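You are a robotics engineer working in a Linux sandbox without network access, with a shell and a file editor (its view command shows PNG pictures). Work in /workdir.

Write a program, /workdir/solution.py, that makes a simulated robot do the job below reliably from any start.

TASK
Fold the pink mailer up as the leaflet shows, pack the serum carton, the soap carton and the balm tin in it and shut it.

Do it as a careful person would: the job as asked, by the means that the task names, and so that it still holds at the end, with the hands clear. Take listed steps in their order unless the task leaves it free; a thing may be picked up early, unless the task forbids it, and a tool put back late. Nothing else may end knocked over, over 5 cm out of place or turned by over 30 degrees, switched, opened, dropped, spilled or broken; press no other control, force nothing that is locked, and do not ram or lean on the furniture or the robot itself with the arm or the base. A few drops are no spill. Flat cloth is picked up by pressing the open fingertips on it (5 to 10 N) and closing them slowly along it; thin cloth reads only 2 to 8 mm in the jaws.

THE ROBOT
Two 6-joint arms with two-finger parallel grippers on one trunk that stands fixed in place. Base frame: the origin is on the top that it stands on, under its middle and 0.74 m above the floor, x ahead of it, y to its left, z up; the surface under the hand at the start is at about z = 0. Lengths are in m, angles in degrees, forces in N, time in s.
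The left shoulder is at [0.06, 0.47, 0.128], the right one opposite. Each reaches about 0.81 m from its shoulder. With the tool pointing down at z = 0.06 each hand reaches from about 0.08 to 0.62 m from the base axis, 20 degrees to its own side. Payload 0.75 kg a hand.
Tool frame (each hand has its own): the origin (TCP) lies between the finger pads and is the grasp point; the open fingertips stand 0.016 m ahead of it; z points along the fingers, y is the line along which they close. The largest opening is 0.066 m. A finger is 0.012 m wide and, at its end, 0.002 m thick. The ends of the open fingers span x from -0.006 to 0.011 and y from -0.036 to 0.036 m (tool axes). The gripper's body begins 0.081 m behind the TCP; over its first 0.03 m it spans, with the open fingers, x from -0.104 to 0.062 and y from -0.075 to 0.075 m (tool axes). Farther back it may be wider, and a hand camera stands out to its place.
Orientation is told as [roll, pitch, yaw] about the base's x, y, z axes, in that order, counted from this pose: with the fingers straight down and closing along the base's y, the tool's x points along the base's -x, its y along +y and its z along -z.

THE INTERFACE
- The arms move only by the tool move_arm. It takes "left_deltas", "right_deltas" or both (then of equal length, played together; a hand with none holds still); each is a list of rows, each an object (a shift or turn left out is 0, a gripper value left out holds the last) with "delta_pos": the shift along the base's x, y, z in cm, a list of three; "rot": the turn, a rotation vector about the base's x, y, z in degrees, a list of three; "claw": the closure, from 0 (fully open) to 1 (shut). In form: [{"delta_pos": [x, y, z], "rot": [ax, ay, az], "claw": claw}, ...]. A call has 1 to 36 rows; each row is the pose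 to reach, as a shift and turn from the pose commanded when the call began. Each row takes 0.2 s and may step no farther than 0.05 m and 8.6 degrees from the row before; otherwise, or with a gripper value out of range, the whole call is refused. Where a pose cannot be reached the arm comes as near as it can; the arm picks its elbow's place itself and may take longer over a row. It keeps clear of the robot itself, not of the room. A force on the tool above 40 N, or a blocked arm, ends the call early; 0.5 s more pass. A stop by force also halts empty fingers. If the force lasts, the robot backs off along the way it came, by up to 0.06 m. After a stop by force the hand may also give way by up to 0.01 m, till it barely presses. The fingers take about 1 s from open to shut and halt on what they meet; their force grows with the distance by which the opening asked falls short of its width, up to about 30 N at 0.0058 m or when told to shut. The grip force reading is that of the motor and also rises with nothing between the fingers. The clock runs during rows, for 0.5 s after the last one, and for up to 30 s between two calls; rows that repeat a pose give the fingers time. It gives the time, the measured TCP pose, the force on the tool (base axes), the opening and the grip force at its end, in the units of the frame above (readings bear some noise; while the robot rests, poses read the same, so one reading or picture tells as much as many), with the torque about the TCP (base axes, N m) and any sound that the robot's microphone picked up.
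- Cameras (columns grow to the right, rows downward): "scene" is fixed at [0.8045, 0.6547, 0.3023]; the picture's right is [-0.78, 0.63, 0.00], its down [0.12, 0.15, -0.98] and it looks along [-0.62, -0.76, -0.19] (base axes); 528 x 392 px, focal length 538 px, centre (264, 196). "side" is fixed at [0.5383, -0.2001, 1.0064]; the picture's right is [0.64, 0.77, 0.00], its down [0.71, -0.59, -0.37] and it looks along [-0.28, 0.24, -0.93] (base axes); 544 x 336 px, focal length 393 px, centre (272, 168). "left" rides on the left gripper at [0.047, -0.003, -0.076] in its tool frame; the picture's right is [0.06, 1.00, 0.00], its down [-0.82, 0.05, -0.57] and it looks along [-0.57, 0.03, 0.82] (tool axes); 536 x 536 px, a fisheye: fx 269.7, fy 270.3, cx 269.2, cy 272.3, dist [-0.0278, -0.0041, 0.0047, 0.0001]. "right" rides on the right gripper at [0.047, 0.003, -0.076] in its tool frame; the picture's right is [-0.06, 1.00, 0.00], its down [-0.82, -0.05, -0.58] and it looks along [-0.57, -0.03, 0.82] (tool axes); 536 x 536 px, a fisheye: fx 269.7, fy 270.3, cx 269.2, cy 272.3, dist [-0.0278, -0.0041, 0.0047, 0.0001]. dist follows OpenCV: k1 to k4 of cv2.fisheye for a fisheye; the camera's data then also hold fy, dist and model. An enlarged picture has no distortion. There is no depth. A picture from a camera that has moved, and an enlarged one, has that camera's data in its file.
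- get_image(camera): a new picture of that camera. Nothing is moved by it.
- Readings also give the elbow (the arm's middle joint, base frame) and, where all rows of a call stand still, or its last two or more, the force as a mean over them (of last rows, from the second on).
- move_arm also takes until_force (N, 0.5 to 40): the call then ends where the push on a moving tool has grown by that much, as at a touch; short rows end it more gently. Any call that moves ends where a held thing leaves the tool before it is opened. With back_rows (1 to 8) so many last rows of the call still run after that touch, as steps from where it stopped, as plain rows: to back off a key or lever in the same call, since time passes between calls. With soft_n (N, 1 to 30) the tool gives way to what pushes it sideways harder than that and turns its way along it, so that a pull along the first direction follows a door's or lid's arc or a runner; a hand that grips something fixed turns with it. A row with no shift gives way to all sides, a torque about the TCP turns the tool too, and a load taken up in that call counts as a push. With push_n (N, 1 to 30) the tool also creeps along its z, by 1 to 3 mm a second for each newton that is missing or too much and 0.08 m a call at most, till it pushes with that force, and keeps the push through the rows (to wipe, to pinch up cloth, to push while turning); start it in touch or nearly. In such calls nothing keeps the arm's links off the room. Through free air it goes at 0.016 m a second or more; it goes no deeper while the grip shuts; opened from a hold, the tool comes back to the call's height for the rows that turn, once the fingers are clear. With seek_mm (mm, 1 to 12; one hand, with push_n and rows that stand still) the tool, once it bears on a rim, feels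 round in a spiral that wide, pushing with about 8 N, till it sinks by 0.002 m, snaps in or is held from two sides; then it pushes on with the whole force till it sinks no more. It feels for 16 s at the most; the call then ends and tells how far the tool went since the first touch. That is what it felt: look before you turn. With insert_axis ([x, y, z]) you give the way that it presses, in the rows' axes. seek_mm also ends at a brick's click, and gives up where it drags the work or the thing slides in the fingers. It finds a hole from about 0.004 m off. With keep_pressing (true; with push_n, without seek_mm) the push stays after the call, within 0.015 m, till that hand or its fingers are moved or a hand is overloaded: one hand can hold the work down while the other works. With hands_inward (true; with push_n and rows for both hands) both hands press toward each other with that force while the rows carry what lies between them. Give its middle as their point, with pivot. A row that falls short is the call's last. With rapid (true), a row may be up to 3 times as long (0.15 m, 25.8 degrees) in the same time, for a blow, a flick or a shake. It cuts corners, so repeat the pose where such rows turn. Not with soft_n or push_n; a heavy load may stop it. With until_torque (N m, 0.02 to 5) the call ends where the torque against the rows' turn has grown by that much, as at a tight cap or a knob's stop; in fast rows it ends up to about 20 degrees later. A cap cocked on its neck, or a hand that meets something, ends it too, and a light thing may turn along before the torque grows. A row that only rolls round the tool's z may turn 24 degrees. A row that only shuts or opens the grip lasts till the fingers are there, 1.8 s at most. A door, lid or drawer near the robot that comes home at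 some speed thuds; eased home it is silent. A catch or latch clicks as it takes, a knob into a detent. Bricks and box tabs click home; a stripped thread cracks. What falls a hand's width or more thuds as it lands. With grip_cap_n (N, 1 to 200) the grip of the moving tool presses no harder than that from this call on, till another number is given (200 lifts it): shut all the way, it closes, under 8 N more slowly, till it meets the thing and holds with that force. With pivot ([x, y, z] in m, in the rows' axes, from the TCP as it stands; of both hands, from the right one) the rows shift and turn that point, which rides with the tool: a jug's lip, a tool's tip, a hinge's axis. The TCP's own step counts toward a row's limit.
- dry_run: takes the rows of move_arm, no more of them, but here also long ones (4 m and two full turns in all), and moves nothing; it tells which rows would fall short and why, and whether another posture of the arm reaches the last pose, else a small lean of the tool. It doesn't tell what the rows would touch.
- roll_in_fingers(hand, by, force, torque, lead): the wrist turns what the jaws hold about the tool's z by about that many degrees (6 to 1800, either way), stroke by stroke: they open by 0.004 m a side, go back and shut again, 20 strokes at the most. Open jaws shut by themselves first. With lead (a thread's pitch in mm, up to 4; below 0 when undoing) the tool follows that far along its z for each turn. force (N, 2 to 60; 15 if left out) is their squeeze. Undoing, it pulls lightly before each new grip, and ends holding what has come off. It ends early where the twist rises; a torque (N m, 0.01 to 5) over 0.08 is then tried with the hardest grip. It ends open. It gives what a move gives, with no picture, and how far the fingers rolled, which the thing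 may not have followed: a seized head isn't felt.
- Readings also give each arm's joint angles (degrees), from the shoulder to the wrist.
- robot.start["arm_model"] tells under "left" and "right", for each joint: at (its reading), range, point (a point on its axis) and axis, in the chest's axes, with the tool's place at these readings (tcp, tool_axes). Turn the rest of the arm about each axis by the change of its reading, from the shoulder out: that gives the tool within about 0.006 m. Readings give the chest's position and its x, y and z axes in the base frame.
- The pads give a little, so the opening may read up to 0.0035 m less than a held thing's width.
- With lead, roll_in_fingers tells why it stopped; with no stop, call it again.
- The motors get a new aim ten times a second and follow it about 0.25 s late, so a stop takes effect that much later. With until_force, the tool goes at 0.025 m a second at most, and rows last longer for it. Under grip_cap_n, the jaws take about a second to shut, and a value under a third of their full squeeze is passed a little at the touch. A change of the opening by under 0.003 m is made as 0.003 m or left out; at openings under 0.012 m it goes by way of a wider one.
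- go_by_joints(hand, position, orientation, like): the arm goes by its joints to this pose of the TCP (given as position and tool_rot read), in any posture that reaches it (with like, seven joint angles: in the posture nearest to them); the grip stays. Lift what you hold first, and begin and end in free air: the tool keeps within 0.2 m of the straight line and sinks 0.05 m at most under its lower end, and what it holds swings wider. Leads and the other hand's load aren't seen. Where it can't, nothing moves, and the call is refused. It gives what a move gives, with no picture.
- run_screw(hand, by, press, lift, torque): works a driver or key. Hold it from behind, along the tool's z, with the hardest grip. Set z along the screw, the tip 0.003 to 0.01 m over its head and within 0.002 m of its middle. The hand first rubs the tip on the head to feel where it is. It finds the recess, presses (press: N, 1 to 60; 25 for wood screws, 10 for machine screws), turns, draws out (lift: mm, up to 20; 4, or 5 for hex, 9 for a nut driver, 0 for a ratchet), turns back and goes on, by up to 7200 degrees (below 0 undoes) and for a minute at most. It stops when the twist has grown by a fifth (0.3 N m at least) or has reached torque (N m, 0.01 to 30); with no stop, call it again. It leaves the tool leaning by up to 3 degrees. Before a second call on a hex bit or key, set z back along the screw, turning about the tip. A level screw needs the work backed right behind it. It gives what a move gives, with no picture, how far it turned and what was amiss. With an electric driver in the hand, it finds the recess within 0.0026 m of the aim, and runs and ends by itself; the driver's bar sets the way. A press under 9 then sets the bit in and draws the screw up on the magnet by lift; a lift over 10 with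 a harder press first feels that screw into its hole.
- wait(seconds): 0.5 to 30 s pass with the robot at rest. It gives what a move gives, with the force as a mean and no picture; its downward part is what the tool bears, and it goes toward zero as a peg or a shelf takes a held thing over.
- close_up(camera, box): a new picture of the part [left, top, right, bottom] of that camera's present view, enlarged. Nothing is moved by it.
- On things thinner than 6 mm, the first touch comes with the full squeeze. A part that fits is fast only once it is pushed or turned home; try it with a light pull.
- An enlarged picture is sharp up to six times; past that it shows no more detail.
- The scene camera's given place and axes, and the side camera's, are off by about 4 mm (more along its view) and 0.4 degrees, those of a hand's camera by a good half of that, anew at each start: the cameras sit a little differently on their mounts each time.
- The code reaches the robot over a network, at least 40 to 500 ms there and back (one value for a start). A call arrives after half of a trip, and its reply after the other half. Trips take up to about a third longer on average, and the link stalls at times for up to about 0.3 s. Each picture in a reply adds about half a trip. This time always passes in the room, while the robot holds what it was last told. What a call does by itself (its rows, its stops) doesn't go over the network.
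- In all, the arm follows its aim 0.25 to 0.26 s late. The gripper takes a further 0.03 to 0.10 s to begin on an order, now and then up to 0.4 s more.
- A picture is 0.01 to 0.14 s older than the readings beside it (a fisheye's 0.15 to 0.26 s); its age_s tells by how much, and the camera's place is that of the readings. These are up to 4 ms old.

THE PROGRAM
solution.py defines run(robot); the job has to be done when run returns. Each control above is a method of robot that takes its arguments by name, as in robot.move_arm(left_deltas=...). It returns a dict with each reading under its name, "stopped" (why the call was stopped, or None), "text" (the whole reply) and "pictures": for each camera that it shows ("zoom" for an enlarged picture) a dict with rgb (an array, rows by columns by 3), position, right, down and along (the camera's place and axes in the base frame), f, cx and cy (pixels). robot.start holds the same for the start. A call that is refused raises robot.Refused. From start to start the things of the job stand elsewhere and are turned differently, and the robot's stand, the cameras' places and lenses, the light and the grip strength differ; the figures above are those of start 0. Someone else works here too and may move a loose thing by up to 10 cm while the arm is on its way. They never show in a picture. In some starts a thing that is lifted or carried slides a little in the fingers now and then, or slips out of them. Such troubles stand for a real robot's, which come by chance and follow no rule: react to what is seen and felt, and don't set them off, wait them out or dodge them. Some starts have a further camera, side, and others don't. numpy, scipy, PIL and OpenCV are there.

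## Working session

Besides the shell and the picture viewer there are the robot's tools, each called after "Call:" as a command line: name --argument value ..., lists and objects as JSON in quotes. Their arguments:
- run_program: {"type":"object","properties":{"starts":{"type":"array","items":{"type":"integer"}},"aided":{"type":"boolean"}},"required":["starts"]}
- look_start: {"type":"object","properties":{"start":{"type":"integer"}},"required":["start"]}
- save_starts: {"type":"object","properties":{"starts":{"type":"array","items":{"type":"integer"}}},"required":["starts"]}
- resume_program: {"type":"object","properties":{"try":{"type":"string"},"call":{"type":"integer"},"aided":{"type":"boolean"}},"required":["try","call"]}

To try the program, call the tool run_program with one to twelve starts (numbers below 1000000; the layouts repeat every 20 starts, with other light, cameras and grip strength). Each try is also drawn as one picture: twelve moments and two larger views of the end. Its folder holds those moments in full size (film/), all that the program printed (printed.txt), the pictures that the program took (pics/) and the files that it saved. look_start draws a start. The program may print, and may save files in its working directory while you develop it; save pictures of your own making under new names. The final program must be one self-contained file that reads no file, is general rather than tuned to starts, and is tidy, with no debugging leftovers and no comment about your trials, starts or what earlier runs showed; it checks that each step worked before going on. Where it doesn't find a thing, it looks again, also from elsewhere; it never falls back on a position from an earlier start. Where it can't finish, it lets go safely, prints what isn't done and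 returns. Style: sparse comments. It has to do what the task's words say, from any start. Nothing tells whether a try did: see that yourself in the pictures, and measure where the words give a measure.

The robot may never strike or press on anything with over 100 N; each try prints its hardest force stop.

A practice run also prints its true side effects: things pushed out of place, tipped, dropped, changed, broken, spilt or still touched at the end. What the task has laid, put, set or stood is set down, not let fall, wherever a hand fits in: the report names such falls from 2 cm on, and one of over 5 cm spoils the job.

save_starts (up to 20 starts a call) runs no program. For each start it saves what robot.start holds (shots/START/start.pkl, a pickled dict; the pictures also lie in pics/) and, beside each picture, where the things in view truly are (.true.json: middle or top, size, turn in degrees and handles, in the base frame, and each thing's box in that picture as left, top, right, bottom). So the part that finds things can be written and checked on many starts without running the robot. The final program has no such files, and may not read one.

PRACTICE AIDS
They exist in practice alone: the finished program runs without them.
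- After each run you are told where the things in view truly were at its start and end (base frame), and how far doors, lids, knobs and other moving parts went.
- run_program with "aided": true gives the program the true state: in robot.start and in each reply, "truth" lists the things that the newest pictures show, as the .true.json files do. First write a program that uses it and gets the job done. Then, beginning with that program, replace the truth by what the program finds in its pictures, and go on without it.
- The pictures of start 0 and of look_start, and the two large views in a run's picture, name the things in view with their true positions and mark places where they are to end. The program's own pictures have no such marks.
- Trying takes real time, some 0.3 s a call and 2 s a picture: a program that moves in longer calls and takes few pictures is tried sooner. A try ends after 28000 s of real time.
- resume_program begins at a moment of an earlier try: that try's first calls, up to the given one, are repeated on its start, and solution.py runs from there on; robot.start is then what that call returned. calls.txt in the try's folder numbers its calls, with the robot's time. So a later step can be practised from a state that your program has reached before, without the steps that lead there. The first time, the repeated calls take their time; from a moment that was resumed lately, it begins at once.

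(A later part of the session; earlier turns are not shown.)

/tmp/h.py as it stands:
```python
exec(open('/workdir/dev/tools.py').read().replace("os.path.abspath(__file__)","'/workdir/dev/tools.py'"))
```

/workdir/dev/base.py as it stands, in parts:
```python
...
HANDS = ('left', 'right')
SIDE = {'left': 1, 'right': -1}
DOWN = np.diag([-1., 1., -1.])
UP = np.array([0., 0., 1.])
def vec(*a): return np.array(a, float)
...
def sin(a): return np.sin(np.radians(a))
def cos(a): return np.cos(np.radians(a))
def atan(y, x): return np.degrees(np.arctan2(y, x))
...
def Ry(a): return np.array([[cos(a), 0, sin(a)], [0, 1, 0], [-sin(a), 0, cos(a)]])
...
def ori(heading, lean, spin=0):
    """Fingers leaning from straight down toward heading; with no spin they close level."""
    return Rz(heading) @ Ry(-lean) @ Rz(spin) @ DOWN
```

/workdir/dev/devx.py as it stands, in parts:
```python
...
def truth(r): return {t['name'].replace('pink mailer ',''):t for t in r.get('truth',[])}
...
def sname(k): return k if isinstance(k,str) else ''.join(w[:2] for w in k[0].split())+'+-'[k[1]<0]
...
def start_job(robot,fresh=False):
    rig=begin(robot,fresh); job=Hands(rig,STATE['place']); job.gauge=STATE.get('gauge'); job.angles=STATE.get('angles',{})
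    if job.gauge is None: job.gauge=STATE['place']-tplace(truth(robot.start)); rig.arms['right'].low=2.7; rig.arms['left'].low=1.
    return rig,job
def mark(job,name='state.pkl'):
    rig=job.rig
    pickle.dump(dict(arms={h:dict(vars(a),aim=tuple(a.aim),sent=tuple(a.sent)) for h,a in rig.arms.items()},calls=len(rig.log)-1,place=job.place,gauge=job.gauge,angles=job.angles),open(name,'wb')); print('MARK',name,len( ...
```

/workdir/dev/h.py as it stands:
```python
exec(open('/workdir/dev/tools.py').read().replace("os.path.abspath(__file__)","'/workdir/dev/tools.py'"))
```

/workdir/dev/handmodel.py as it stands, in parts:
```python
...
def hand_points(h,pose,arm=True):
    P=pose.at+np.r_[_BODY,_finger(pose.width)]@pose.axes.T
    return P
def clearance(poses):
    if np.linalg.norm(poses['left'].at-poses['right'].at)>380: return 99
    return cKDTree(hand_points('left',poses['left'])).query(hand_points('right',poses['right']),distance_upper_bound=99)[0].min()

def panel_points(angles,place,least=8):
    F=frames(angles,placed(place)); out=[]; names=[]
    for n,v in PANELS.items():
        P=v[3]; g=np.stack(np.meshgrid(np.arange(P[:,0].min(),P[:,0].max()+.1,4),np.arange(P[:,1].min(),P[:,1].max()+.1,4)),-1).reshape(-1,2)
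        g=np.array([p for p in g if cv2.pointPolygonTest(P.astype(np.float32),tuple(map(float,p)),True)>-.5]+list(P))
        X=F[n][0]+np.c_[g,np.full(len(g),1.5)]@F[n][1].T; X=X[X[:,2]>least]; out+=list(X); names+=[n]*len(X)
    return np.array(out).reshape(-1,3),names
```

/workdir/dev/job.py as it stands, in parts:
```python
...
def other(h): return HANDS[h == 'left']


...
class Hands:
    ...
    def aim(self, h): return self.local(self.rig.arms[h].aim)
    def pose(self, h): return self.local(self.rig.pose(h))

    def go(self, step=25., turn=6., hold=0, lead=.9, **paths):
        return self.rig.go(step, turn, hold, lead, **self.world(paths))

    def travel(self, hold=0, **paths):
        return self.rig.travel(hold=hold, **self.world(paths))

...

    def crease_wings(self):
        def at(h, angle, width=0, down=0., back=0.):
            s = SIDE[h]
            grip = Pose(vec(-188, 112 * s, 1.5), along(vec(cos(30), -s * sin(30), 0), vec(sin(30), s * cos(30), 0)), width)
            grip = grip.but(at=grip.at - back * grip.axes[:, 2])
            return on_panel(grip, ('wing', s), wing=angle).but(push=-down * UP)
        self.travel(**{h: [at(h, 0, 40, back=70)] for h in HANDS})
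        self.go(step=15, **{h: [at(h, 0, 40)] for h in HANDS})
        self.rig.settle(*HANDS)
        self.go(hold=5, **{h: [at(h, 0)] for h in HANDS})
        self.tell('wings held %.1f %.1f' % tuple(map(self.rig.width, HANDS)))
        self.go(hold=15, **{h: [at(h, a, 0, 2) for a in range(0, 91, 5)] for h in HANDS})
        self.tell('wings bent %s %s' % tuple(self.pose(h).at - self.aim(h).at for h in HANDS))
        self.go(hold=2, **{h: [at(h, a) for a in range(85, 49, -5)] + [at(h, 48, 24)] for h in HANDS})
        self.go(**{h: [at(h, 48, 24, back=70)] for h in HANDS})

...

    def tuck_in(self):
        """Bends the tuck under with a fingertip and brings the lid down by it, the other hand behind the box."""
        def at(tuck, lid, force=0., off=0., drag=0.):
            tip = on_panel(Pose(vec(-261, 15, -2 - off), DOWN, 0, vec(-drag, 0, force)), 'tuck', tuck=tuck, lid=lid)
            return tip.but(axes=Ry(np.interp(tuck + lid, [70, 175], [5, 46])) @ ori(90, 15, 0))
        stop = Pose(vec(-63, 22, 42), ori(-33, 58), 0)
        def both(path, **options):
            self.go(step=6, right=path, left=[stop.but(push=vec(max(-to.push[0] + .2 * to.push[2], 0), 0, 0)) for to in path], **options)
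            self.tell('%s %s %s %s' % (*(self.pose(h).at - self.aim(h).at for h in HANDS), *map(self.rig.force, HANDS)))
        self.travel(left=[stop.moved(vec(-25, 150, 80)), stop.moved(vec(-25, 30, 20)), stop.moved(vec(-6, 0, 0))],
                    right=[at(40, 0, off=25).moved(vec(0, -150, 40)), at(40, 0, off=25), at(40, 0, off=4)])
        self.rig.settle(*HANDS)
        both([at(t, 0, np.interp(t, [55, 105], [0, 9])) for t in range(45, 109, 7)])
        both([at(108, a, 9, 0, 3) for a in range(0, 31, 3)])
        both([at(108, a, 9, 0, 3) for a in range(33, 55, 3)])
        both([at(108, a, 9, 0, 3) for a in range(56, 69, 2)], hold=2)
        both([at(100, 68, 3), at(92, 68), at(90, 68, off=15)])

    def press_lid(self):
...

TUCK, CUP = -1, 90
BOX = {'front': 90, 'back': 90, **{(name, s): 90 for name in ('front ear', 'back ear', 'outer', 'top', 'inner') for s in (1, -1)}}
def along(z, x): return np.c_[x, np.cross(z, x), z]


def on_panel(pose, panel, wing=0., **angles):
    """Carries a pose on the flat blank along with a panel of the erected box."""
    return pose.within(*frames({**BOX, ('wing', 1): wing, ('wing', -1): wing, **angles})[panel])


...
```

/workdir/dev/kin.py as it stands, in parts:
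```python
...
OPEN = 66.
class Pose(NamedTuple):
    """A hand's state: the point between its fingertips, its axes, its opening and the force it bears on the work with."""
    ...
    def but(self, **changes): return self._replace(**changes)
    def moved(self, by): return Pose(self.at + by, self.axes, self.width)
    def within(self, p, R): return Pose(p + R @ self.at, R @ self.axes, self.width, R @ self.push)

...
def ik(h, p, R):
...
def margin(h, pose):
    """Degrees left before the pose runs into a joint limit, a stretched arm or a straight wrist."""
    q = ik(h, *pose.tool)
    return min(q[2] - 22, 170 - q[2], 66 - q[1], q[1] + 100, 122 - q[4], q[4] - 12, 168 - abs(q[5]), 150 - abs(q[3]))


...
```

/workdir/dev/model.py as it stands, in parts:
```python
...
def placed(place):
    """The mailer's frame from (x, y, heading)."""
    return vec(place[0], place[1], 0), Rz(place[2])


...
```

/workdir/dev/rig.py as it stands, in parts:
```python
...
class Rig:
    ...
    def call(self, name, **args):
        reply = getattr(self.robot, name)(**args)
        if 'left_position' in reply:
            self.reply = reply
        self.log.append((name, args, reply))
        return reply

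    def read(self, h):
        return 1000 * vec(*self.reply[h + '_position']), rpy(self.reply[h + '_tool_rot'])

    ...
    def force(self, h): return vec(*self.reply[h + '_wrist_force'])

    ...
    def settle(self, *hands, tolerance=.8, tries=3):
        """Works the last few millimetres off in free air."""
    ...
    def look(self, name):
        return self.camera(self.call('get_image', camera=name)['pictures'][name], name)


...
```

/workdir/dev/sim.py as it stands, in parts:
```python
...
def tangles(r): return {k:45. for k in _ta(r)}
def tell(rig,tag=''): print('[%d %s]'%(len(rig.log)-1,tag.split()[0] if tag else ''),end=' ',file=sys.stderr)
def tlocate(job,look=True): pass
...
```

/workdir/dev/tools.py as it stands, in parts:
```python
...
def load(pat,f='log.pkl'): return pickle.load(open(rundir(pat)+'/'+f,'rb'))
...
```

View /workdir/runs/054_start4/film.png

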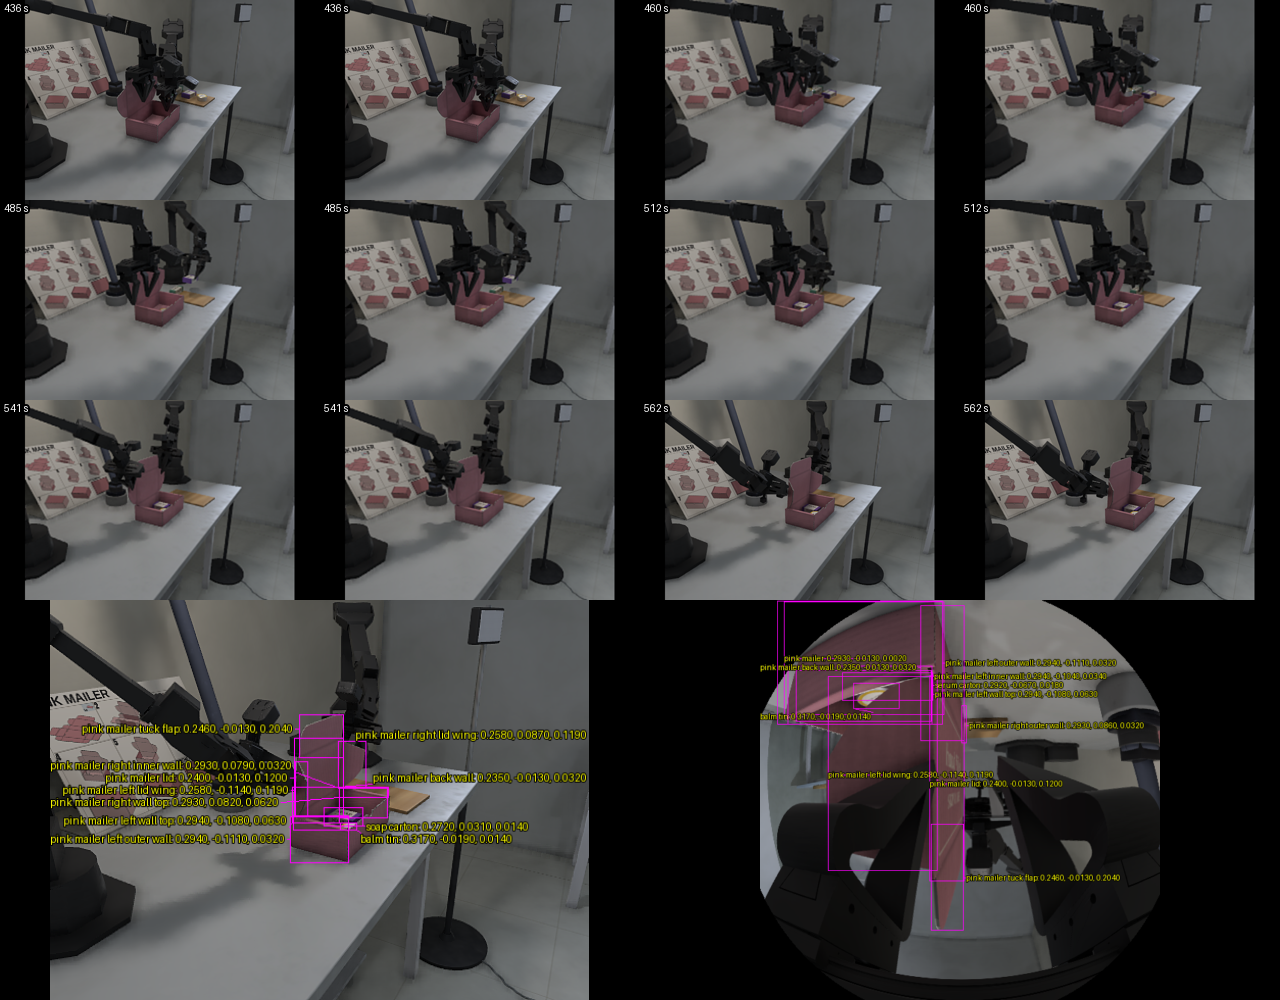

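```bash
cd /workdir; python3 - <<'E'
exec(open('/workdir/dev/h.py').read())
l=load('054*')
for i in range(len(l)):
    r=l[i][2]; T=truth(r); print(i,l[i][0],len(l[i][1].get('left_deltas',[])),r.get('t'),r.get('left_position'),r.get('right_position'),r.get('left_grip_width'),r.get('right_grip_width'),r.get('left_wrist_force'),r.get('right_wrist_force'),{sname(k):v for k,v in tangles(r).items() if sname(k) in('lid','wi+','wi-','tuck','back')},T['pink mailer']['centre'],T['pink mailer']['tilt'])
E
```

```text
0 start 0 552.1 [0.2287, 0.112, 0.212] [0.2312, -0.1352, 0.2034] 0.0238 0.0238 [-0.2, -0.8, -1.7] [0.9, 0.2, -1.1] {'wi-': 49.7, 'wi+': 49.0, 'tuck': -0.0, 'lid': 0.7} [0.241, -0.012, 0.002] 0
1 move_arm 12 555.2 [0.1909, 0.1406, 0.1496] [0.1881, -0.1709, 0.1389] 0.021 0.0208 [1.2, 0.5, 0.8] [1.1, 0.9, 0.9] {'wi-': 49.7, 'wi+': 49.0, 'lid': 0.7} [0.241, -0.012, 0.002] 0
2 move_arm 1 556.1 [0.1861, 0.1419, 0.1413] [0.1859, -0.1723, 0.1322] 0.021 0.0208 [0.6, 0.2, 0.2] [0.8, -0.4, 0.9] {'wi+': 49.0, 'wi-': 49.7} [0.241, -0.012, 0.002] 0
3 move_arm 1 556.9 [0.1856, 0.1432, 0.1393] [0.185, -0.1731, 0.1328] 0.021 0.0208 [-0.7, 0.2, 0.2] [0.6, 1.4, -0.9] {'wi+': 49.0, 'wi-': 49.7} [0.241, -0.012, 0.002] 0
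4 move_arm 1 557.8 [0.1874, 0.1432, 0.1393] [0.1863, -0.1728, 0.1345] 0.021 0.0208 [-0.6, -1.4, 2.0] [2.4, 1.0, 0.1] {'wi+': 49.0, 'wi-': 49.7} [0.241, -0.012, 0.002] 0
5 move_arm 22 562.3 [0.217, 0.0854, 0.1234] [0.2192, -0.1157, 0.1232] 0.031 0.0341 [1.8, 0.7, -0.6] [-1.0, -3.4, 0.3] {'wi+': 53.7, 'wi-': 50.3, 'lid': 3.0, 'tuck': -0.0} [0.293, -0.013, 0.002] 0
```

```bash
cd /workdir/dev; python3 - <<'E'
s=open('job.py').read()
a=s.index("    def crease_wings(self):"); b=s.index("    def tuck_in(self):")
s=s[:a]+'''    def on_tuck(self, angle, width=0, down=0., back=0.):
        axes = along(vec(cos(35), sin(35), 0), vec(sin(35), -cos(35), 0))
        return on_panel(Pose(vec(-250, -10, 1.5) - back * axes[:, 2], axes, width), 'tuck', tuck=angle).but(push=-down * UP)

    def crease_tuck(self):
        at = self.on_tuck
        self.travel(right=[at(0, 40, back=70)])
        self.go(step=15, right=[at(0, 40)])
        self.rig.settle('right')
        self.go(hold=5, right=[at(0)])
        self.tell('tuck held %.1f' % self.rig.width('right'))
        self.go(hold=2, right=[at(a, 0, 8) for a in range(0, 106, 5)])
        self.tell('tuck bent %s %s' % (self.pose('right').at - self.aim('right').at, self.rig.force('right')))
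        self.go(right=[at(a, 0, 8) for a in range(100, 54, -5)])

    def leave_tuck(self):
        self.go(hold=2, right=[self.on_tuck(55), self.on_tuck(55, 24)])
        self.go(right=[self.on_tuck(55, 24, back=70)])

    def on_wing(self, h, angle, force=0.):
        s, width = SIDE[h], 4 + 40 * max(sin(angle), 0)
        at = vec(40 * sin(angle) - 59.5 - width / 2, s * (89 + 40 * cos(angle)), 119)
        return Pose(at, ori(-92 * s, 68), width, force * vec(cos(angle), -s * sin(angle), 0) * [angle < 90, 1, 0])

    def fold_wing(self, h):
        """Brings the wing round with one finger and pinches it against the lid."""
        holder, start = self.aim(other(h)), self.on_wing(h, -25)
        self.travel(**{h: [start.moved(vec(0, 60 * SIDE[h], 50)), start.moved(vec(0, 25 * SIDE[h], 5)), start]})
        self.rig.settle(h, tries=2)
        path = [self.on_wing(h, a, np.interp(a, [-10, 15], [0, 2.5])) for a in range(-20, 156, 7)]
        self.go(step=8, **{h: path, other(h): [holder.but(push=holder.push - .7 * to.push) for to in path]})
        self.tell('swept %s' % (self.pose(h).at - self.aim(h).at))
        self.go(hold=4, **{h: [self.on_wing(h, 180).moved(vec(4, 0, 0)).but(width=0)]})
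        self.tell('pinched %.1f' % self.rig.width(h))

    def leave_wing(self, h):
        self.go(step=8, **{h: [self.on_wing(h, a) for a in range(165, 74, -10)] + [self.on_wing(h, 75).moved(vec(0, 60 * SIDE[h], 25))]})

'''+s[b:]
open('job.py','w').write(s)
E
cat > h2.py <<'E'
def run(robot):
    rig,job=start_job(robot); A=job.angles; A.update(BOX)
    try:
        tlocate(job,False); job.tell()
        job.crease_tuck(); A['tuck']=55
        job.fold_wing('left'); A['wing',1]=170
        job.go(left=[job.aim('left').but(push=-5*UP)]); job.leave_tuck(); job.tell('left tuck')
        job.fold_wing('right'); A['wing',-1]=170
        job.go(left=[job.aim('left').but(push=0*UP)]); job.leave_wing('left'); job.tell(); job.leave_wing('right'); A['wing',1]=A['wing',-1]=98
        tlocate(job); job.tell('set'); mark(job,'t3.pkl')
        job.tuck_in(); A['lid']=68; A['tuck']=95; tlocate(job); job.tell('in'); mark(job,'t4.pkl')
        job.press_lid(); job.tell('off'); rig.call('wait',seconds=10); rig.look('scene'); job.tell()
    finally: mark(job); pickle.dump(rig.log,open('log.pkl','wb'))
E
cd ..; ./mk h2.py '053*' t1.pkl; python3 dev/sim.py resume 2>&1 | grep -v '^$' | head -50
```

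```text
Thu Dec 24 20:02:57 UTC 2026
[0 ] 
!! call 3 right 0 from tuck row 0 at [  3.  -2. -24.]
[3 tuck] 
!! call 4 right 0 from tuck row 0 at [  3.  -2. -24.]
[4 tuck] 
!! call 6 left 4 from wi+ row 29 at [-16.  16. -24.]
!! call 7 left 1 from wi+ row 24 at [ 24. -11. -80.]
!! call 7 right 0 from tuck row 14 at [  4.  -3. -28.]
[7 swept] 
!! call 8 left 1 from lid row 0 at [ 5. -2.  0.]
[8 pinched] 
!! call 9 left 0 from wi+ row 0 at [ 6.  4. -4.]
!! call 10 right 0 from tuck row 0 at [  4.  -3. -28.]
[11 left] 
!! call 12 right 2 from wi- row 16 at [-16. -16. -24.]
!! call 13 left 0 from wi+ row 8 at [ 6.  4. -4.]
!! call 13 right 1 from wi- row 2 at [-2. -4. -0.]
[13 swept] 
!! call 14 right 1 from wi- row 0 at [ 21.   5. -48.]
[14 pinched] 
!! call 15 left 0 from wi+ row 0 at [ 6.  4. -4.]
!! call 16 left 4 from lid row 0 at [ 2. -7. -0.]
[16 ] 
!! call 17 right 4 from wi- row 0 at [-2. -7. -0.]
[17 set] 
!! call 19 left 6 from back row 6 at [-5.  2. -0.]
!! call 19 right 5 from tuck row 6 at [ 5. -2.  0.]
!! call 20 left 2 from back row 1 at [-2.  2. -0.]
!! call 20 right 0 from tuck row 3 at [-10.  -8. -12.]
[20 [-0.] 
!! call 21 left 2 from back row 0 at [-5. -0. -0.]
!! call 21 right 1 from tuck row 0 at [ 13.  14. -24.]
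[21 [-0.] 
!! call 22 left 1 from back row 7 at [-5. -0. -0.]
[22 [] 
!! call 23 left 0 from back row 0 at [-5.  2. -0.]
[23 [] 
!! call 24 left 2 from back row 2 at [-2.  2. -0.]
[24 [] [24 in] 
!! call 26 right 1 from lid row 9 at [  9.  -8. -12.]
[26 pressed] 
!! call 27 right 0 from lid row 4 at [  9.   1. -12.]
[27 off] [29 ] 
dry ok 29 calls 96 s
```

Call:
resume_program --try "053_start4" --call 278 --aided true

```text
start 4: the program ran to its end; ended at 642 s after 41 calls; force stops 0; side effects: mailer back is still touched; picture: runs/055_start4/film.png
truly, at the start (base frame, m): pink mailer middle [0.277, -0.128, 0.002], turned 93.0 degrees; serum carton middle [0.198, 0.23, 0.024], turned 88.0 degrees; pink mailer inside top [0.273, -0.128, 0.003], turned 93.0 degrees; soap carton middle [0.268, 0.228, 0.02], turned 81.0 degrees; balm tin middle [0.341, 0.213, 0.02], turned 85.0 degrees; pink mailer right outer wall middle [0.27, 0.001, 0.002], turned to -0.0 degrees (shut 90.0, open 0.0); pink mailer right front ear middle [0.358, -0.001, 0.002], turned to -0.0 degrees (shut 90.0, open 0.0); pink mailer front wall middle [0.366, -0.122, 0.002], turned to 0.0 degrees (shut 90.0, open 0.0); pink mailer right wall top middle [0.268, 0.035, 0.002], turned to 0.0 degrees (shut 90.0, open 0.0); pink mailer right back ear middle [0.182, -0.012, 0.002], turned to 0.0 degrees (shut 90.0, open 0.0); pink mailer back wall middle [0.188, -0.133, 0.002], turned to -0.0 degrees (shut 90.0, open 0.0); pink mailer right inner wall middle [0.266, 0.068, 0.002], turned to 0.0 degrees (shut 90.0, open 0.0); order board middle [0.27, 0.224, 0.005], turned 85.0 degrees; pink mailer left outer wall middle [0.285, -0.256, 0.002], turned to -0.0 degrees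 (shut 90.0, open 0.0); pink mailer right lid wing middle [0.093, -0.029, 0.002], turned to 0.0 degrees (shut 90.0, open 0.0); pink mailer left front ear middle [0.373, -0.243, 0.002], turned to -0.0 degrees (shut 90.0, open 0.0)
truly, at the end (base frame, m): pink mailer middle [0.23, -0.002, 0.002], turned 82.0 degrees; serum carton middle [0.221, -0.053, 0.018], turned -9.0 degrees; pink mailer inside top [0.226, -0.001, 0.003], turned 82.0 degrees; soap carton middle [0.215, 0.046, 0.014], turned -10.0 degrees; balm tin middle [0.254, -0.008, 0.014], turned 7.0 degrees; pink mailer back wall middle [0.172, 0.006, 0.032], turned to 90.0 degrees (shut 90.0, open 0.0); pink mailer tuck flap middle [0.228, -0.001, 0.178], turned to 65.8 degrees (shut 90.0, open 0.0); pink mailer lid middle [0.186, 0.004, 0.118], turned to 15.0 degrees (shut 90.0, open 0.0); pink mailer right back ear middle [0.211, 0.097, 0.031], turned to 89.5 degrees (shut 90.0, open 0.0); pink mailer right lid wing middle [0.219, 0.083, 0.113], turned to 103.1 degrees (shut 90.0, open 0.0); pink mailer right inner wall middle [0.243, 0.089, 0.032], turned to 86.8 degrees (shut 90.0, open 0.0); pink mailer right wall top middle [0.243, 0.093, 0.062], turned to 92.5 degrees (shut 90.0, open 0.0); pink mailer right outer wall middle [0.244, 0.096, 0.032], turned to 89.6 degrees (shut 90.0, open 0.0); pink mailer front wall middle [0.289, -0.01, 0.032], turned to 89.5 degrees (shut 90.0, open 0.0); pink mailer left inner wall middle [0.218, -0.092, 0.033], turned to 96.8 degrees (shut 90.0, open 0.0); pink mailer left wall top middle [0.217, -0.096, 0.063], turned to 82.5 degrees (shut 90.0, open 0.0)
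truly, parts that move: pink mailer right outer wall turns from 90 (shut) to 0 (open) degrees: -0 at the start, -0 to 90 on the way, 89.6 at the end; pink mailer right front ear turns from 90 (shut) to 0 (open) degrees: -0 at the start, -0 to 89.6 on the way, 89.5 at the end; pink mailer front wall turns from 90 (shut) to 0 (open) degrees: 0 at the start, 0 to 89.5 on the way, 89.5 at the end; pink mailer right wall top turns from 90 (shut) to 0 (open) degrees: 0 at the start, 0 to 94.2 on the way, 92.5 at the end; pink mailer right back ear turns from 90 (shut) to 0 (open) degrees: 0 at the start, 0 to 89.6 on the way, 89.5 at the end; pink mailer back wall turns from 90 (shut) to 0 (open) degrees: -0 at the start, -0 to 91.3 on the way, 90 at the end; pink mailer right inner wall turns from 90 (shut) to 0 (open) degrees: 0 at the start, 0 to 86.8 on the way, 86.8 at the end; pink mailer left outer wall turns from 90 (shut) to 0 (open) degrees: -0 at the start, -0 to 89.6 on the way, 89.6 at the end
0  [242.8  -9.5   0.3] z2 t0 baea+=89.5 frea+=89.5 frea-=89.5 in+=86.3 ou+=89.6 to+=93.0 to-=80.7 wi+=1.0
6 tuck held 1.8 [243.   -9.8   0.6] z2 t0 back=89.5 front=89.3 in-=98.5 lid=1.2 ou-=89.6
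7 tuck bent [-1.4 -0.   0.6] [ 1.9  2.8 11.3] [243.   -9.8   0.6] z2 t1 tuck=106.4
12 swept [-1.6 -1.5 -0.1] [243.   -9.6   1.2] z2 t0 lid=0.2 tuck=57.1 wi+=158.3
13 pinched 7.7 [242.9 -10.    1.1] z2 t0 wi+=172.0
16 left tuck [235.3 -13.7  -3.3] z2 t0 tuck=54.3
20 swept [-4.3  0.3 -1.7] [237.5 -12.   -2. ] z2 t0 back=90.2 wi-=1.5
21 pinched 2.1 [243.1  -8.4  -0.1] z2 t0 back=91.3 wi-=-4.9
23  [239.1  -3.9   2.2] z2 t0 back=90.5 lid=-0.7 wi+=103.5 wi-=-7.5
25 set [239.   -3.7   2.3] z2 t0 wi-=-1.0
MARK t3.pkl 25
31 [-0.9 -1.   3.4] [-3.6  0.4 -2.6] [-1.8 -1.9  0.6] [ 0.8 -2.5  6.2] [239.   -3.5   2.3] z2 t0 lid=0.5 tuck=114.9
32 [ 0.2 -0.2  3.9] [-2.8  0.7 -1.8] [-3.1  1.5 -0.1] [ 3.6 -3.3  7.1] [239.   -3.5   2.3] z2 t0 back=91.3 lid=30.2
33 [ 0.8 -1.2  5. ] [-5.7  2.2 -1.5] [-6.9 -0.6  0.9] [ 5.6 -5.   4.8] [238.9  -3.    2.1] z2 t0 lid=39.5 to-=82.4
34 [19.3  5.3  4.2] [-30.9  12.4  -2. ] [-1.8 -0.9 -1. ] [-2.2 -3.8  0.5] [257.  -2.   0.] z2 t0 lid=19.4 tuck=75.5
35 [-1.7 -1.   3.5] [-0.2  1.3  3.4] [-0.5 -0.5  0.2] [-3.5 -3.8 -0.6] [257.  -2.   0.] z2 t0 tuck=67.2
36 in [257.  -2.   0.] z2 t0 
MARK t4.pkl 36
38 pressed [12.2 -8.5 -9.9] [5.2 1.5 7.7] [228.2  -1.8  -7.7] z2 t0 back=89.8 lid=31.8 tuck=115.4
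39 off [229.7  -1.8  -7.8] z2 t0 in-=96.8 lid=15.0 tuck=65.8
41  [230.4  -1.8  -7.9] z2 t0 
MARK state.pkl 41
```

```bash
cd /workdir/dev; python3 - <<'E'
s=open('job.py').read()
s=s.replace("ori(-92 * s, 68), width","ori(-87 * s, 68), width").replace("self.on_wing(h, -25)","self.on_wing(h, -45)").replace("range(-20, 156, 7)","range(-41, 156, 7)")
open('job.py','w').write(s)
E
cd ..; ./mk h2.py '053*' t1.pkl; python3 dev/sim.py resume 2>&1 | grep -v '^$' | tail -2
```

```text
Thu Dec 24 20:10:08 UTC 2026
[27 off] [29 ] 
dry ok 29 calls 98 s
```

Call:
resume_program --try "053_start4" --call 278 --aided true

```text
start 4: the program ran to its end; ended at 644 s after 41 calls; force stops 0; side effects: mailer back is still touched; picture: runs/056_start4/film.png
truly, at the start (base frame, m): pink mailer middle [0.277, -0.128, 0.002], turned 93.0 degrees; serum carton middle [0.198, 0.23, 0.024], turned 88.0 degrees; pink mailer inside top [0.273, -0.128, 0.003], turned 93.0 degrees; soap carton middle [0.268, 0.228, 0.02], turned 81.0 degrees; balm tin middle [0.341, 0.213, 0.02], turned 85.0 degrees; pink mailer right outer wall middle [0.27, 0.001, 0.002], turned to -0.0 degrees (shut 90.0, open 0.0); pink mailer right front ear middle [0.358, -0.001, 0.002], turned to -0.0 degrees (shut 90.0, open 0.0); pink mailer front wall middle [0.366, -0.122, 0.002], turned to 0.0 degrees (shut 90.0, open 0.0); pink mailer right wall top middle [0.268, 0.035, 0.002], turned to 0.0 degrees (shut 90.0, open 0.0); pink mailer right back ear middle [0.182, -0.012, 0.002], turned to 0.0 degrees (shut 90.0, open 0.0); pink mailer back wall middle [0.188, -0.133, 0.002], turned to -0.0 degrees (shut 90.0, open 0.0); pink mailer right inner wall middle [0.266, 0.068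, 0.002], turned to 0.0 degrees (shut 90.0, open 0.0); order board middle [0.27, 0.224, 0.005], turned 85.0 degrees; pink mailer left outer wall middle [0.285, -0.256, 0.002], turned to -0.0 degrees (shut 90.0, open 0.0); pink mailer right lid wing middle [0.093, -0.029, 0.002], turned to 0.0 degrees (shut 90.0, open 0.0); pink mailer left front ear middle [0.373, -0.243, 0.002], turned to -0.0 degrees (shut 90.0, open 0.0)
truly, at the end (base frame, m): pink mailer middle [0.229, -0.006, 0.002], turned 82.0 degrees; serum carton middle [0.219, -0.058, 0.018], turned -10.0 degrees; pink mailer inside top [0.225, -0.006, 0.003], turned 82.0 degrees; soap carton middle [0.214, 0.041, 0.014], turned -10.0 degrees; balm tin middle [0.252, -0.014, 0.014], turned 7.0 degrees; pink mailer back wall middle [0.17, 0.002, 0.032], turned to 90.0 degrees (shut 90.0, open 0.0); pink mailer tuck flap middle [0.225, -0.006, 0.178], turned to 65.3 degrees (shut 90.0, open 0.0); pink mailer lid middle [0.184, 0.0, 0.118], turned to 14.4 degrees (shut 90.0, open 0.0); pink mailer right lid wing middle [0.217, 0.078, 0.114], turned to 103.1 degrees (shut 90.0, open 0.0); pink mailer right inner wall middle [0.242, 0.084, 0.032], turned to 86.7 degrees (shut 90.0, open 0.0); pink mailer right wall top middle [0.242, 0.088, 0.062], turned to 92.6 degrees (shut 90.0, open 0.0); pink mailer right outer wall middle [0.243, 0.091, 0.032], turned to 89.6 degrees (shut 90.0, open 0.0); pink mailer left back ear middle [0.183, -0.096, 0.031], turned to 89.5 degrees (shut 90.0, open 0.0); pink mailer left lid wing middle [0.194, -0.085, 0.114], turned to 101.1 degrees (shut 90.0, open 0.0); pink mailer front wall middle [0.287, -0.015, 0.032], turned to 89.5 degrees (shut 90.0, open 0.0); pink mailer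 left inner wall middle [0.216, -0.097, 0.034], turned to 98.3 degrees (shut 90.0, open 0.0)
truly, parts that move: pink mailer right outer wall turns from 90 (shut) to 0 (open) degrees: -0 at the start, -0 to 89.6 on the way, 89.6 at the end; pink mailer right front ear turns from 90 (shut) to 0 (open) degrees: -0 at the start, -0 to 89.5 on the way, 89.5 at the end; pink mailer front wall turns from 90 (shut) to 0 (open) degrees: 0 at the start, 0 to 89.5 on the way, 89.5 at the end; pink mailer right wall top turns from 90 (shut) to 0 (open) degrees: 0 at the start, 0 to 93 on the way, 92.6 at the end; pink mailer right back ear turns from 90 (shut) to 0 (open) degrees: 0 at the start, 0 to 0 on the way, 0 at the end; pink mailer back wall turns from 90 (shut) to 0 (open) degrees: -0 at the start, -0 to 90.7 on the way, 90 at the end; pink mailer right inner wall turns from 90 (shut) to 0 (open) degrees: 0 at the start, 0 to 86.7 on the way, 86.7 at the end; pink mailer left outer wall turns from 90 (shut) to 0 (open) degrees: -0 at the start, -0 to 89.6 on the way, 89.6 at the end
0  [242.8  -9.5   0.3] z2 t0 frea+=89.5 frea-=89.5 in+=86.3 ou+=89.6 to+=93.0 to-=80.7 wi+=1.0
6 tuck held 1.8 [243.   -9.8   0.6] z2 t0 back=89.4 baea-=89.5 front=89.3 in-=98.5 ou-=89.6
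7 tuck bent [-2.6 -0.1  0.9] [ 2.6  0.5 11. ] [242.  -10.3   0.6] z2 t0 lid=1.9 tuck=105.8
12 swept [-2.8 -1.8  0.6] [242.  -10.2   0.6] z2 t0 lid=0.2 tuck=57.0 wi+=158.3
13 pinched 6.9 [242.  -10.2   0.6] z2 t0 wi+=172.0
16 left tuck [241.9 -10.2   0.4] z2 t1 lid=1.3 tuck=54.2
20 swept [-0.6 -0.4 -2.4] [240.9 -10.1   0.8] z2 t1 wi-=153.4
21 pinched 6.7 [241.   -9.    1.1] z2 t0 wi-=172.0
23  [238.1  -7.1   1.6] z2 t0 lid=0.2 wi+=103.5
25 set [236.   -8.    1.1] z2 t0 wi-=101.6
MARK t3.pkl 25
31 [-0.8 -1.9  3.3] [-4.8  0.4 -2.7] [-1.1  0.1  0.1] [ 1.3 -2.3  9.1] [236.   -8.    1.1] z2 t0 lid=1.1 tuck=115.4
32 [ 0.3 -0.3  4. ] [-1.5  0.6 -3.1] [-3.5  0.4  0.6] [ 4.5 -2.7  8.7] [236.   -8.    1.1] z2 t0 back=90.6 lid=32.2
33 [ 0.4 -0.3  3.8] [-5.5  1.2 -3.5] [-6.9  0.9  1.1] [ 6.3 -3.3  4.6] [236.   -8.    1.1] z2 t0 lid=39.9
34 [19.   4.4  4.5] [-32.4  11.1  -4.7] [-1.7 -0.1  0.3] [-2.6 -3.4  1.1] [254.   -7.5  -0.6] z2 t0 lid=19.5 tuck=78.4
35 [-1.1 -2.2  3.7] [-1.6  2.2  0.5] [-0.6  0.  -0.8] [-3.6 -3.6 -1.5] [254.   -7.5  -0.6] z2 t0 tuck=67.1
36 in [254.   -7.5  -0.6] z2 t0 
MARK t4.pkl 36
38 pressed [14.7 -8.9 -8.6] [ 6.6  0.6 10.5] [225.7  -7.   -7.8] z2 t0 back=89.8 lid=33.9 tuck=115.4
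39 off [228.4  -6.   -7.9] z2 t0 lid=14.3 tuck=65.3
41  [228.6  -6.3  -8. ] z2 t0 
MARK state.pkl 41
```

```bash
cd /workdir/dev; python3 - <<'E'
s=open('job.py').read()
a=s.index("    def tuck_in(self):"); b=s.index("TUCK, CUP =")
s=s[:a]+'''    def shut_lid(self):
        """One finger bends the tuck under and the other brings the lid down, with the left hand behind the box."""
        def spot(panel, u, tuck, lid, force, off=0.):
            return on_panel(Pose(vec(u, 15, -off), DOWN, 0, force * UP), panel, tuck=tuck, lid=lid)
        def held(tip, finger, slope, width, push):
            return Pose(tip - finger * width / 2 * vec(cos(slope), 0, -sin(slope)), Ry(slope) @ ori(90, 15), width, push)
        def bending(tuck, off=0.):
            front = spot('tuck', -263, tuck, 0, np.interp(tuck, [55, 105], [0, 6]), off)
            return held(front.at, 1, np.interp(tuck, [60, 107], [-5, -22]), np.interp(tuck, [60, 107], [46, 35]), front.push)
        def corner(lid, tuck=107, force=6):
            front, rear = spot('tuck', -263, tuck, lid, force), spot('lid', np.interp(lid, [0, 50], [-216, -203]), tuck, lid, min(lid / 10, 3))
            way = front.at - rear.at
            return held(front.at, 1, atan(-way[2], way[0]), np.linalg.norm(way), front.push + rear.push)
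        def pressing(lid, slope, width, force, off=0.):
            rear = spot('lid', -203, 90, lid, force, off)
            return held(rear.at, -1, slope, width, rear.push)
        stop = Pose(vec(-63, 22, 42), ori(-33, 58), 0)
        def both(path, **options):
            self.go(step=6, right=path, left=[stop.but(push=vec(max(-to.push[0] + .2 * to.push[2], 0), 0, 0)) for to in path], **options)
            self.tell('%s %s %s %s %.1f/%.1f' % (*(self.pose(h).at - self.aim(h).at for h in HANDS), *map(self.rig.force, HANDS), self.rig.width('right'), path[-1].width))
        self.travel(left=[stop.moved(vec(-25, 150, 80)), stop.moved(vec(-25, 30, 20)), stop.moved(vec(-6, 0, 0))],
                    right=[bending(40, 25).moved(vec(0, -150, 40)), bending(40, 25), bending(40, 4)])
        self.rig.settle(*HANDS)
        both([bending(t) for t in range(44, 108, 7)])
        both([corner(a) for a in range(2, 31, 3)])
        both([corner(a) for a in range(33, 55, 3)])
        both([corner(a) for a in range(56, 60, 2)])
        both([corner(a) for a in range(60, 69, 2)])
        both([pressing(68, 24, 48, 5), pressing(69, 20, OPEN, 6)], hold=1)
        both([pressing(a, np.interp(a, [70, 85], [18, 0]), OPEN, 7) for a in range(71, 91, 2)] + [pressing(90, 0, OPEN, 11)], hold=3)
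        self.rig.call('wait', seconds=2)
        both([pressing(90, 0, OPEN, 0), pressing(90, 0, OPEN, 0, 20)])
        self.go(left=[stop.moved(vec(-25, 30, 20))])


'''+s[b:]
open('job.py','w').write(s)
E
cat > h3.py <<'E'
def run(robot):
    rig,job=start_job(robot); A=job.angles; A.update(BOX)
    try:
        job.tell()
        job.shut_lid(); job.tell('off'); rig.call('wait',seconds=10); job.tell(); rig.call('wait',seconds=30); rig.look('scene'); job.tell(); rig.look('right'); job.tell()
    finally: mark(job); pickle.dump(rig.log,open('log.pkl','wb'))
E
cd ..; ./mk h3.py '056*' t3.pkl; python3 dev/sim.py resume 2>&1 | grep -v '^$' | head -50
```

```text
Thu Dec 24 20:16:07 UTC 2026
[0 ] 
!! call 2 left 6 from back row 7 at [-5.  2.  0.]
!! call 2 right 4 from tuck row 7 at [  5. -25.   0.]
!! call 2 hands clear by 2 at row 7
!! call 3 left 1 from back row 1 at [-2.  2. -0.]
!! call 3 right 1 from tuck row 9 at [ -5. -30. -20.]
!! call 3 hands clear by 1 at row 8
[3 [] 
!! call 4 left 1 from back row 0 at [-2.  2. -0.]
!! call 4 right 1 from lid row 1 at [-14.  18. -20.]
!! call 4 hands clear by 1 at row 0
[4 [-0.] 
!! call 5 left 1 from back row 8 at [-2.  2. -0.]
!! call 5 right 0 from tuck row 0 at [ 24.  23. -76.]
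[5 [] 
!! call 6 left 1 from back row 0 at [-5. -0. -0.]
!! call 6 right 1 from tuck row 0 at [  0.  75. -88.]
[6 [] 
!! call 7 left 1 from back row 4 at [-5. -0. -0.]
[7 [] 
!! call 8 left 1 from back row 0 at [-5.  2.  0.]
[8 [] 
!! call 9 left 1 from back row 0 at [-5.  2.  0.]
[9 [] 
!! call 11 left 1 from back row 0 at [-5.  2.  0.]
!! call 11 right 2 from tuck row 4 at [ -25.   75. -112.]
[11 [] [12 off] [13 ] [15 ] [16 ] 
dry ok 16 calls 69 s
```

```bash
cd /workdir/dev; cat > /tmp/a.py <<'E'
exec(open('/workdir/dev/h.py').read()); exec(open('/workdir/dev/handmodel.py').read())
place=(238,-10,0)
def spot(panel, u, tuck, lid, v): return on_panel(Pose(vec(u, v, 0), DOWN, 0), panel, tuck=tuck, lid=lid)
for hd,ln,sv in ((-33,58,22),(-33,72,22),(-45,72,30),(-50,75,35),(-40,80,30)):
  L=Pose(vec(-63,sv,42),ori(hd,ln),0).within(*placed(place))
  X,N=panel_points({**BOX,'lid':0,'tuck':55,('wing',1):100,('wing',-1):100},place); P=hand_points('left',L); P=P[(P-L.at)@L.axes[:,2]<-25]
  print(hd,ln,sv,'margin',round(margin('left',L)),ik('left',*L.tool).round(),'box %.0f'%cKDTree(X).query(P)[0].min(),'z %.0f'%P[:,2].min(),'pole %.0f'%np.linalg.norm(P[:,:2],axis=1).min())
  for spin,v in ((0,15),(180,15),(180,5)):
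    out=[]
    for t,l,sl,w in ((45,0,-5,46),(107,0,-22,35),(107,15,-14,35),(107,30,-5,36),(107,68,30,38)):
        R=Pose(spot('tuck',-263,t,l,v).at-w/2*vec(cos(sl),0,-sin(sl)),Ry(sl)@ori(90,15,spin),w).within(*placed(place))
        out.append((round(min(clearance({'left':L,'right':R}),99)),round(margin('right',R))))
    print('   ',spin,v,out)
E
python3 /tmp/a.py
```

```text
-33 58 22 margin 37 [ 96.  21. 118. -86.  49. 130.] box 8 z 35 pole 41
    0 15 [(1, 47), (1, 52), (2, 50), (22, 47), (84, 27)]
    180 15 [(1, 2), (2, -9), (6, 1), (22, 10), (84, 27)]
    180 5 [(0, 2), (4, -9), (11, 1), (25, 11), (88, 28)]
-33 72 22 margin 21 [  99.   28.  120. -100.   62.  147.] box 13 z 12 pole 38
    0 15 [(32, 47), (16, 52), (37, 50), (51, 47), (91, 27)]
    180 15 [(33, 2), (19, -9), (37, 1), (51, 10), (91, 27)]
    180 5 [(37, 2), (25, -9), (40, 1), (55, 11), (93, 28)]
-45 72 30 margin 12 [  95.   23.  130. -119.   57.  156.] box 8 z 12 pole 63
    0 15 [(41, 47), (26, 52), (45, 50), (57, 47), (92, 27)]
    180 15 [(42, 2), (31, -9), (45, 1), (57, 10), (92, 27)]
    180 5 [(49, 2), (40, -9), (51, 1), (62, 11), (95, 28)]
-50 75 35 margin 5 [  94.   23.  135. -130.   60.  163.] box 7 z 7 pole 75
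    0 15 [(55, 47), (42, 52), (57, 50), (69, 47), (94, 27)]
    180 15 [(56, 2), (47, -9), (57, 1), (69, 10), (94, 27)]
    180 5 [(65, 2), (56, -9), (65, 1), (76, 11), (96, 28)]
-40 80 30 margin 9 [  99.   30.  127. -116.   69.  159.] box 13 z -1 pole 53
    0 15 [(61, 47), (45, 52), (60, 50), (77, 47), (93, 27)]
    180 15 [(61, 2), (49, -9), (60, 1), (77, 10), (93, 27)]
    180 5 [(68, 2), (57, -9), (66, 1), (82, 11), (95, 28)]
```

```bash
cd /workdir/dev; sed -i 's/stop = Pose(vec(-63, 22, 42), ori(-33, 58), 0)/stop = Pose(vec(-63, 30, 45), ori(-45, 72), 0)/' job.py
cd ..; ./mk h3.py '056*' t3.pkl; python3 dev/sim.py resume 2>&1 | grep -v '^$' | grep -v back
```

```text
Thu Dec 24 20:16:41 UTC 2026
[0 ] 
!! call 1 left 1 from tuck row 20 at [-107.    8.  -97.]
!! call 2 right 4 from tuck row 9 at [  5. -25.   0.]
!! call 3 right 1 from tuck row 9 at [ -5. -30. -20.]
[3 [] 
!! call 4 right 1 from lid row 1 at [-14.  18. -20.]
[4 [] 
!! call 5 right 0 from tuck row 0 at [ 24.  23. -76.]
[5 [] 
!! call 6 right 1 from tuck row 0 at [ -0.  75. -88.]
[6 [] 
[7 [] 
[8 [] 
[9 [] 
!! call 11 right 2 from tuck row 4 at [ -25.   75. -112.]
[11 [] [12 off] [13 ] [15 ] [16 ] 
dry ok 16 calls 69 s
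```

Call:
resume_program --try "056_start4" --call 303 --aided true

```text
start 4: the program ran to its end; ended at 672 s after 19 calls; force stops 0; side effects: none; picture: runs/057_start4/film.png
truly, at the start (base frame, m): pink mailer middle [0.277, -0.128, 0.002], turned 93.0 degrees; serum carton middle [0.198, 0.23, 0.024], turned 88.0 degrees; pink mailer inside top [0.273, -0.128, 0.003], turned 93.0 degrees; soap carton middle [0.268, 0.228, 0.02], turned 81.0 degrees; balm tin middle [0.341, 0.213, 0.02], turned 85.0 degrees; pink mailer right outer wall middle [0.27, 0.001, 0.002], turned to -0.0 degrees (shut 90.0, open 0.0); pink mailer right front ear middle [0.358, -0.001, 0.002], turned to -0.0 degrees (shut 90.0, open 0.0); pink mailer front wall middle [0.366, -0.122, 0.002], turned to 0.0 degrees (shut 90.0, open 0.0); pink mailer right wall top middle [0.268, 0.035, 0.002], turned to 0.0 degrees (shut 90.0, open 0.0); pink mailer right back ear middle [0.182, -0.012, 0.002], turned to 0.0 degrees (shut 90.0, open 0.0); pink mailer back wall middle [0.188, -0.133, 0.002], turned to -0.0 degrees (shut 90.0, open 0.0); pink mailer right inner wall middle [0.266, 0.068, 0.002], turned to 0.0 degrees (shut 90.0, open 0.0); order board middle [0.27, 0.224, 0.005], turned 85.0 degrees; pink mailer left outer wall middle [0.285, -0.256, 0.002], turned to -0.0 degrees (shut 90.0, open 0.0); pink mailer right lid wing middle [0.093, -0.029, 0.002], turned to 0.0 degrees (shut 90.0, open 0.0); pink mailer left front ear middle [0.373, -0.243, 0.002], turned to -0.0 degrees (shut 90.0, open 0.0)
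truly, at the end (base frame, m): pink mailer middle [0.242, -0.009, 0.002], turned 91.0 degrees; serum carton middle [0.241, -0.064, 0.018], turned 0.0 degrees; pink mailer inside top [0.238, -0.01, 0.003], turned 91.0 degrees; soap carton middle [0.22, 0.036, 0.014], turned -1.0 degrees; balm tin middle [0.265, -0.013, 0.014], turned 16.0 degrees; pink mailer lid middle [0.242, -0.009, 0.06], turned to 91.1 degrees (shut 90.0, open 0.0); pink mailer front wall middle [0.302, -0.008, 0.032], turned to 89.2 degrees (shut 90.0, open 0.0); pink mailer tuck flap middle [0.299, -0.008, 0.031], turned to 88.5 degrees (shut 90.0, open 0.0); pink mailer back wall middle [0.184, -0.011, 0.032], turned to 91.2 degrees (shut 90.0, open 0.0); pink mailer right wall top middle [0.24, 0.086, 0.062], turned to 92.9 degrees (shut 90.0, open 0.0); pink mailer right lid wing middle [0.24, 0.072, 0.038], turned to 103.2 degrees (shut 90.0, open 0.0); pink mailer right inner wall middle [0.24, 0.082, 0.032], turned to 86.4 degrees (shut 90.0, open 0.0); pink mailer right outer wall middle [0.24, 0.089, 0.032], turned to 89.6 degrees (shut 90.0, open 0.0); pink mailer left wall top middle [0.245, -0.105, 0.063], turned to 80.8 degrees (shut 90.0, open 0.0); pink mailer left lid wing middle [0.244, -0.092, 0.038], turned to 101.2 degrees (shut 90.0, open 0.0); pink mailer left front ear middle [0.278, -0.104, 0.031], turned to 89.5 degrees (shut 90.0, open 0.0)
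truly, parts that move: pink mailer right outer wall turns from 90 (shut) to 0 (open) degrees: -0 at the start, -0 to 89.6 on the way, 89.6 at the end; pink mailer right front ear turns from 90 (shut) to 0 (open) degrees: -0 at the start, -0 to 89.5 on the way, 89.5 at the end; pink mailer front wall turns from 90 (shut) to 0 (open) degrees: 0 at the start, 0 to 89.5 on the way, 89.2 at the end; pink mailer right wall top turns from 90 (shut) to 0 (open) degrees: 0 at the start, 0 to 93 on the way, 92.9 at the end; pink mailer right back ear turns from 90 (shut) to 0 (open) degrees: 0 at the start, 0 to 0 on the way, 0 at the end; pink mailer back wall turns from 90 (shut) to 0 (open) degrees: -0 at the start, -0 to 91.3 on the way, 91.2 at the end; pink mailer right inner wall turns from 90 (shut) to 0 (open) degrees: 0 at the start, 0 to 86.4 on the way, 86.4 at the end; pink mailer left outer wall turns from 90 (shut) to 0 (open) degrees: -0 at the start, -0 to 89.6 on the way, 89.6 at the end
0  [236.   -8.    1.1] z2 t0 baea-=89.5 frea+=89.5 frea-=89.5 in+=86.4 in-=98.5 ou+=89.6 ou-=89.6 to+=92.9 to-=80.8 wi+=103.4 wi-=101.6
6 [-2.  -2.8  4.3] [-3.   0.2  0.2] [ 0.4 -1.2  0.1] [2.2 3.3 4.4] 34.7/35.0 [236.   -8.    1.1] z2 t0 back=89.7 front=89.5 lid=0.8 tuck=108.6
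7 [-0.2 -1.8  5.2] [-3.6 -0.5 -2.9] [0.5 1.4 0. ] [ 0.3 -1.6  4.2] 35.5/35.0 [234.9  -8.2   1.5] z2 t0 back=91.3 lid=28.2 tuck=114.9
8 [ 0.2 -3.4  7.7] [-5.8 -0.2 -1.2] [-3.9  1.1 -0.3] [ 2.6 -3.8  3.4] 38.9/38.1 [234.9  -8.2   1.5] z2 t0 lid=52.1
9 [ 0.3 -2.5  6.8] [-6.  -0.1 -0.3] [-3.1 -1.2  0.3] [ 2.  -3.3  4.9] 38.9/38.1 [234.9  -8.2   1.5] z2 t0 lid=55.9
10 [-0.3 -1.8  6.1] [-6.3  0.1  0.2] [-2.9 -0.8  0.5] [ 2.3 -3.4  4.2] 38.7/38.1 [234.   -8.    1.1] z2 t0 lid=66.0
11 [-1.  -2.9  7. ] [ 0.1 -3.6 -6.1] [1.  1.9 1.2] [1.1 3.3 2.6] 65.9/66.0 [241.   -9.2   1.3] z2 t0 lid=71.7 tuck=102.2
12 [-1.8 -3.6  7.1] [-1.6 -4.3 -1.9] [1.3 0.3 0.1] [ 2.  -2.2 17.8] 65.9/66.0 [242.   -9.5   1.2] z2 t0 lid=91.1 tuck=88.4
14 [-2.3 -3.9  7.2] [-2.3 -0.3 -0.2] [ 0.1 -0.3  0.3] [-0.2  0.3 -1.3] 65.9/66.0 [242.   -9.2   1.3] z2 t0 
15 off [242.   -9.2   1.3] z2 t0 
16  [242.   -9.2   1.3] z2 t0 
18  [242.   -9.2   1.3] z2 t0 
19  [242.   -9.2   1.3] z2 t0 
MARK state.pkl 19
```

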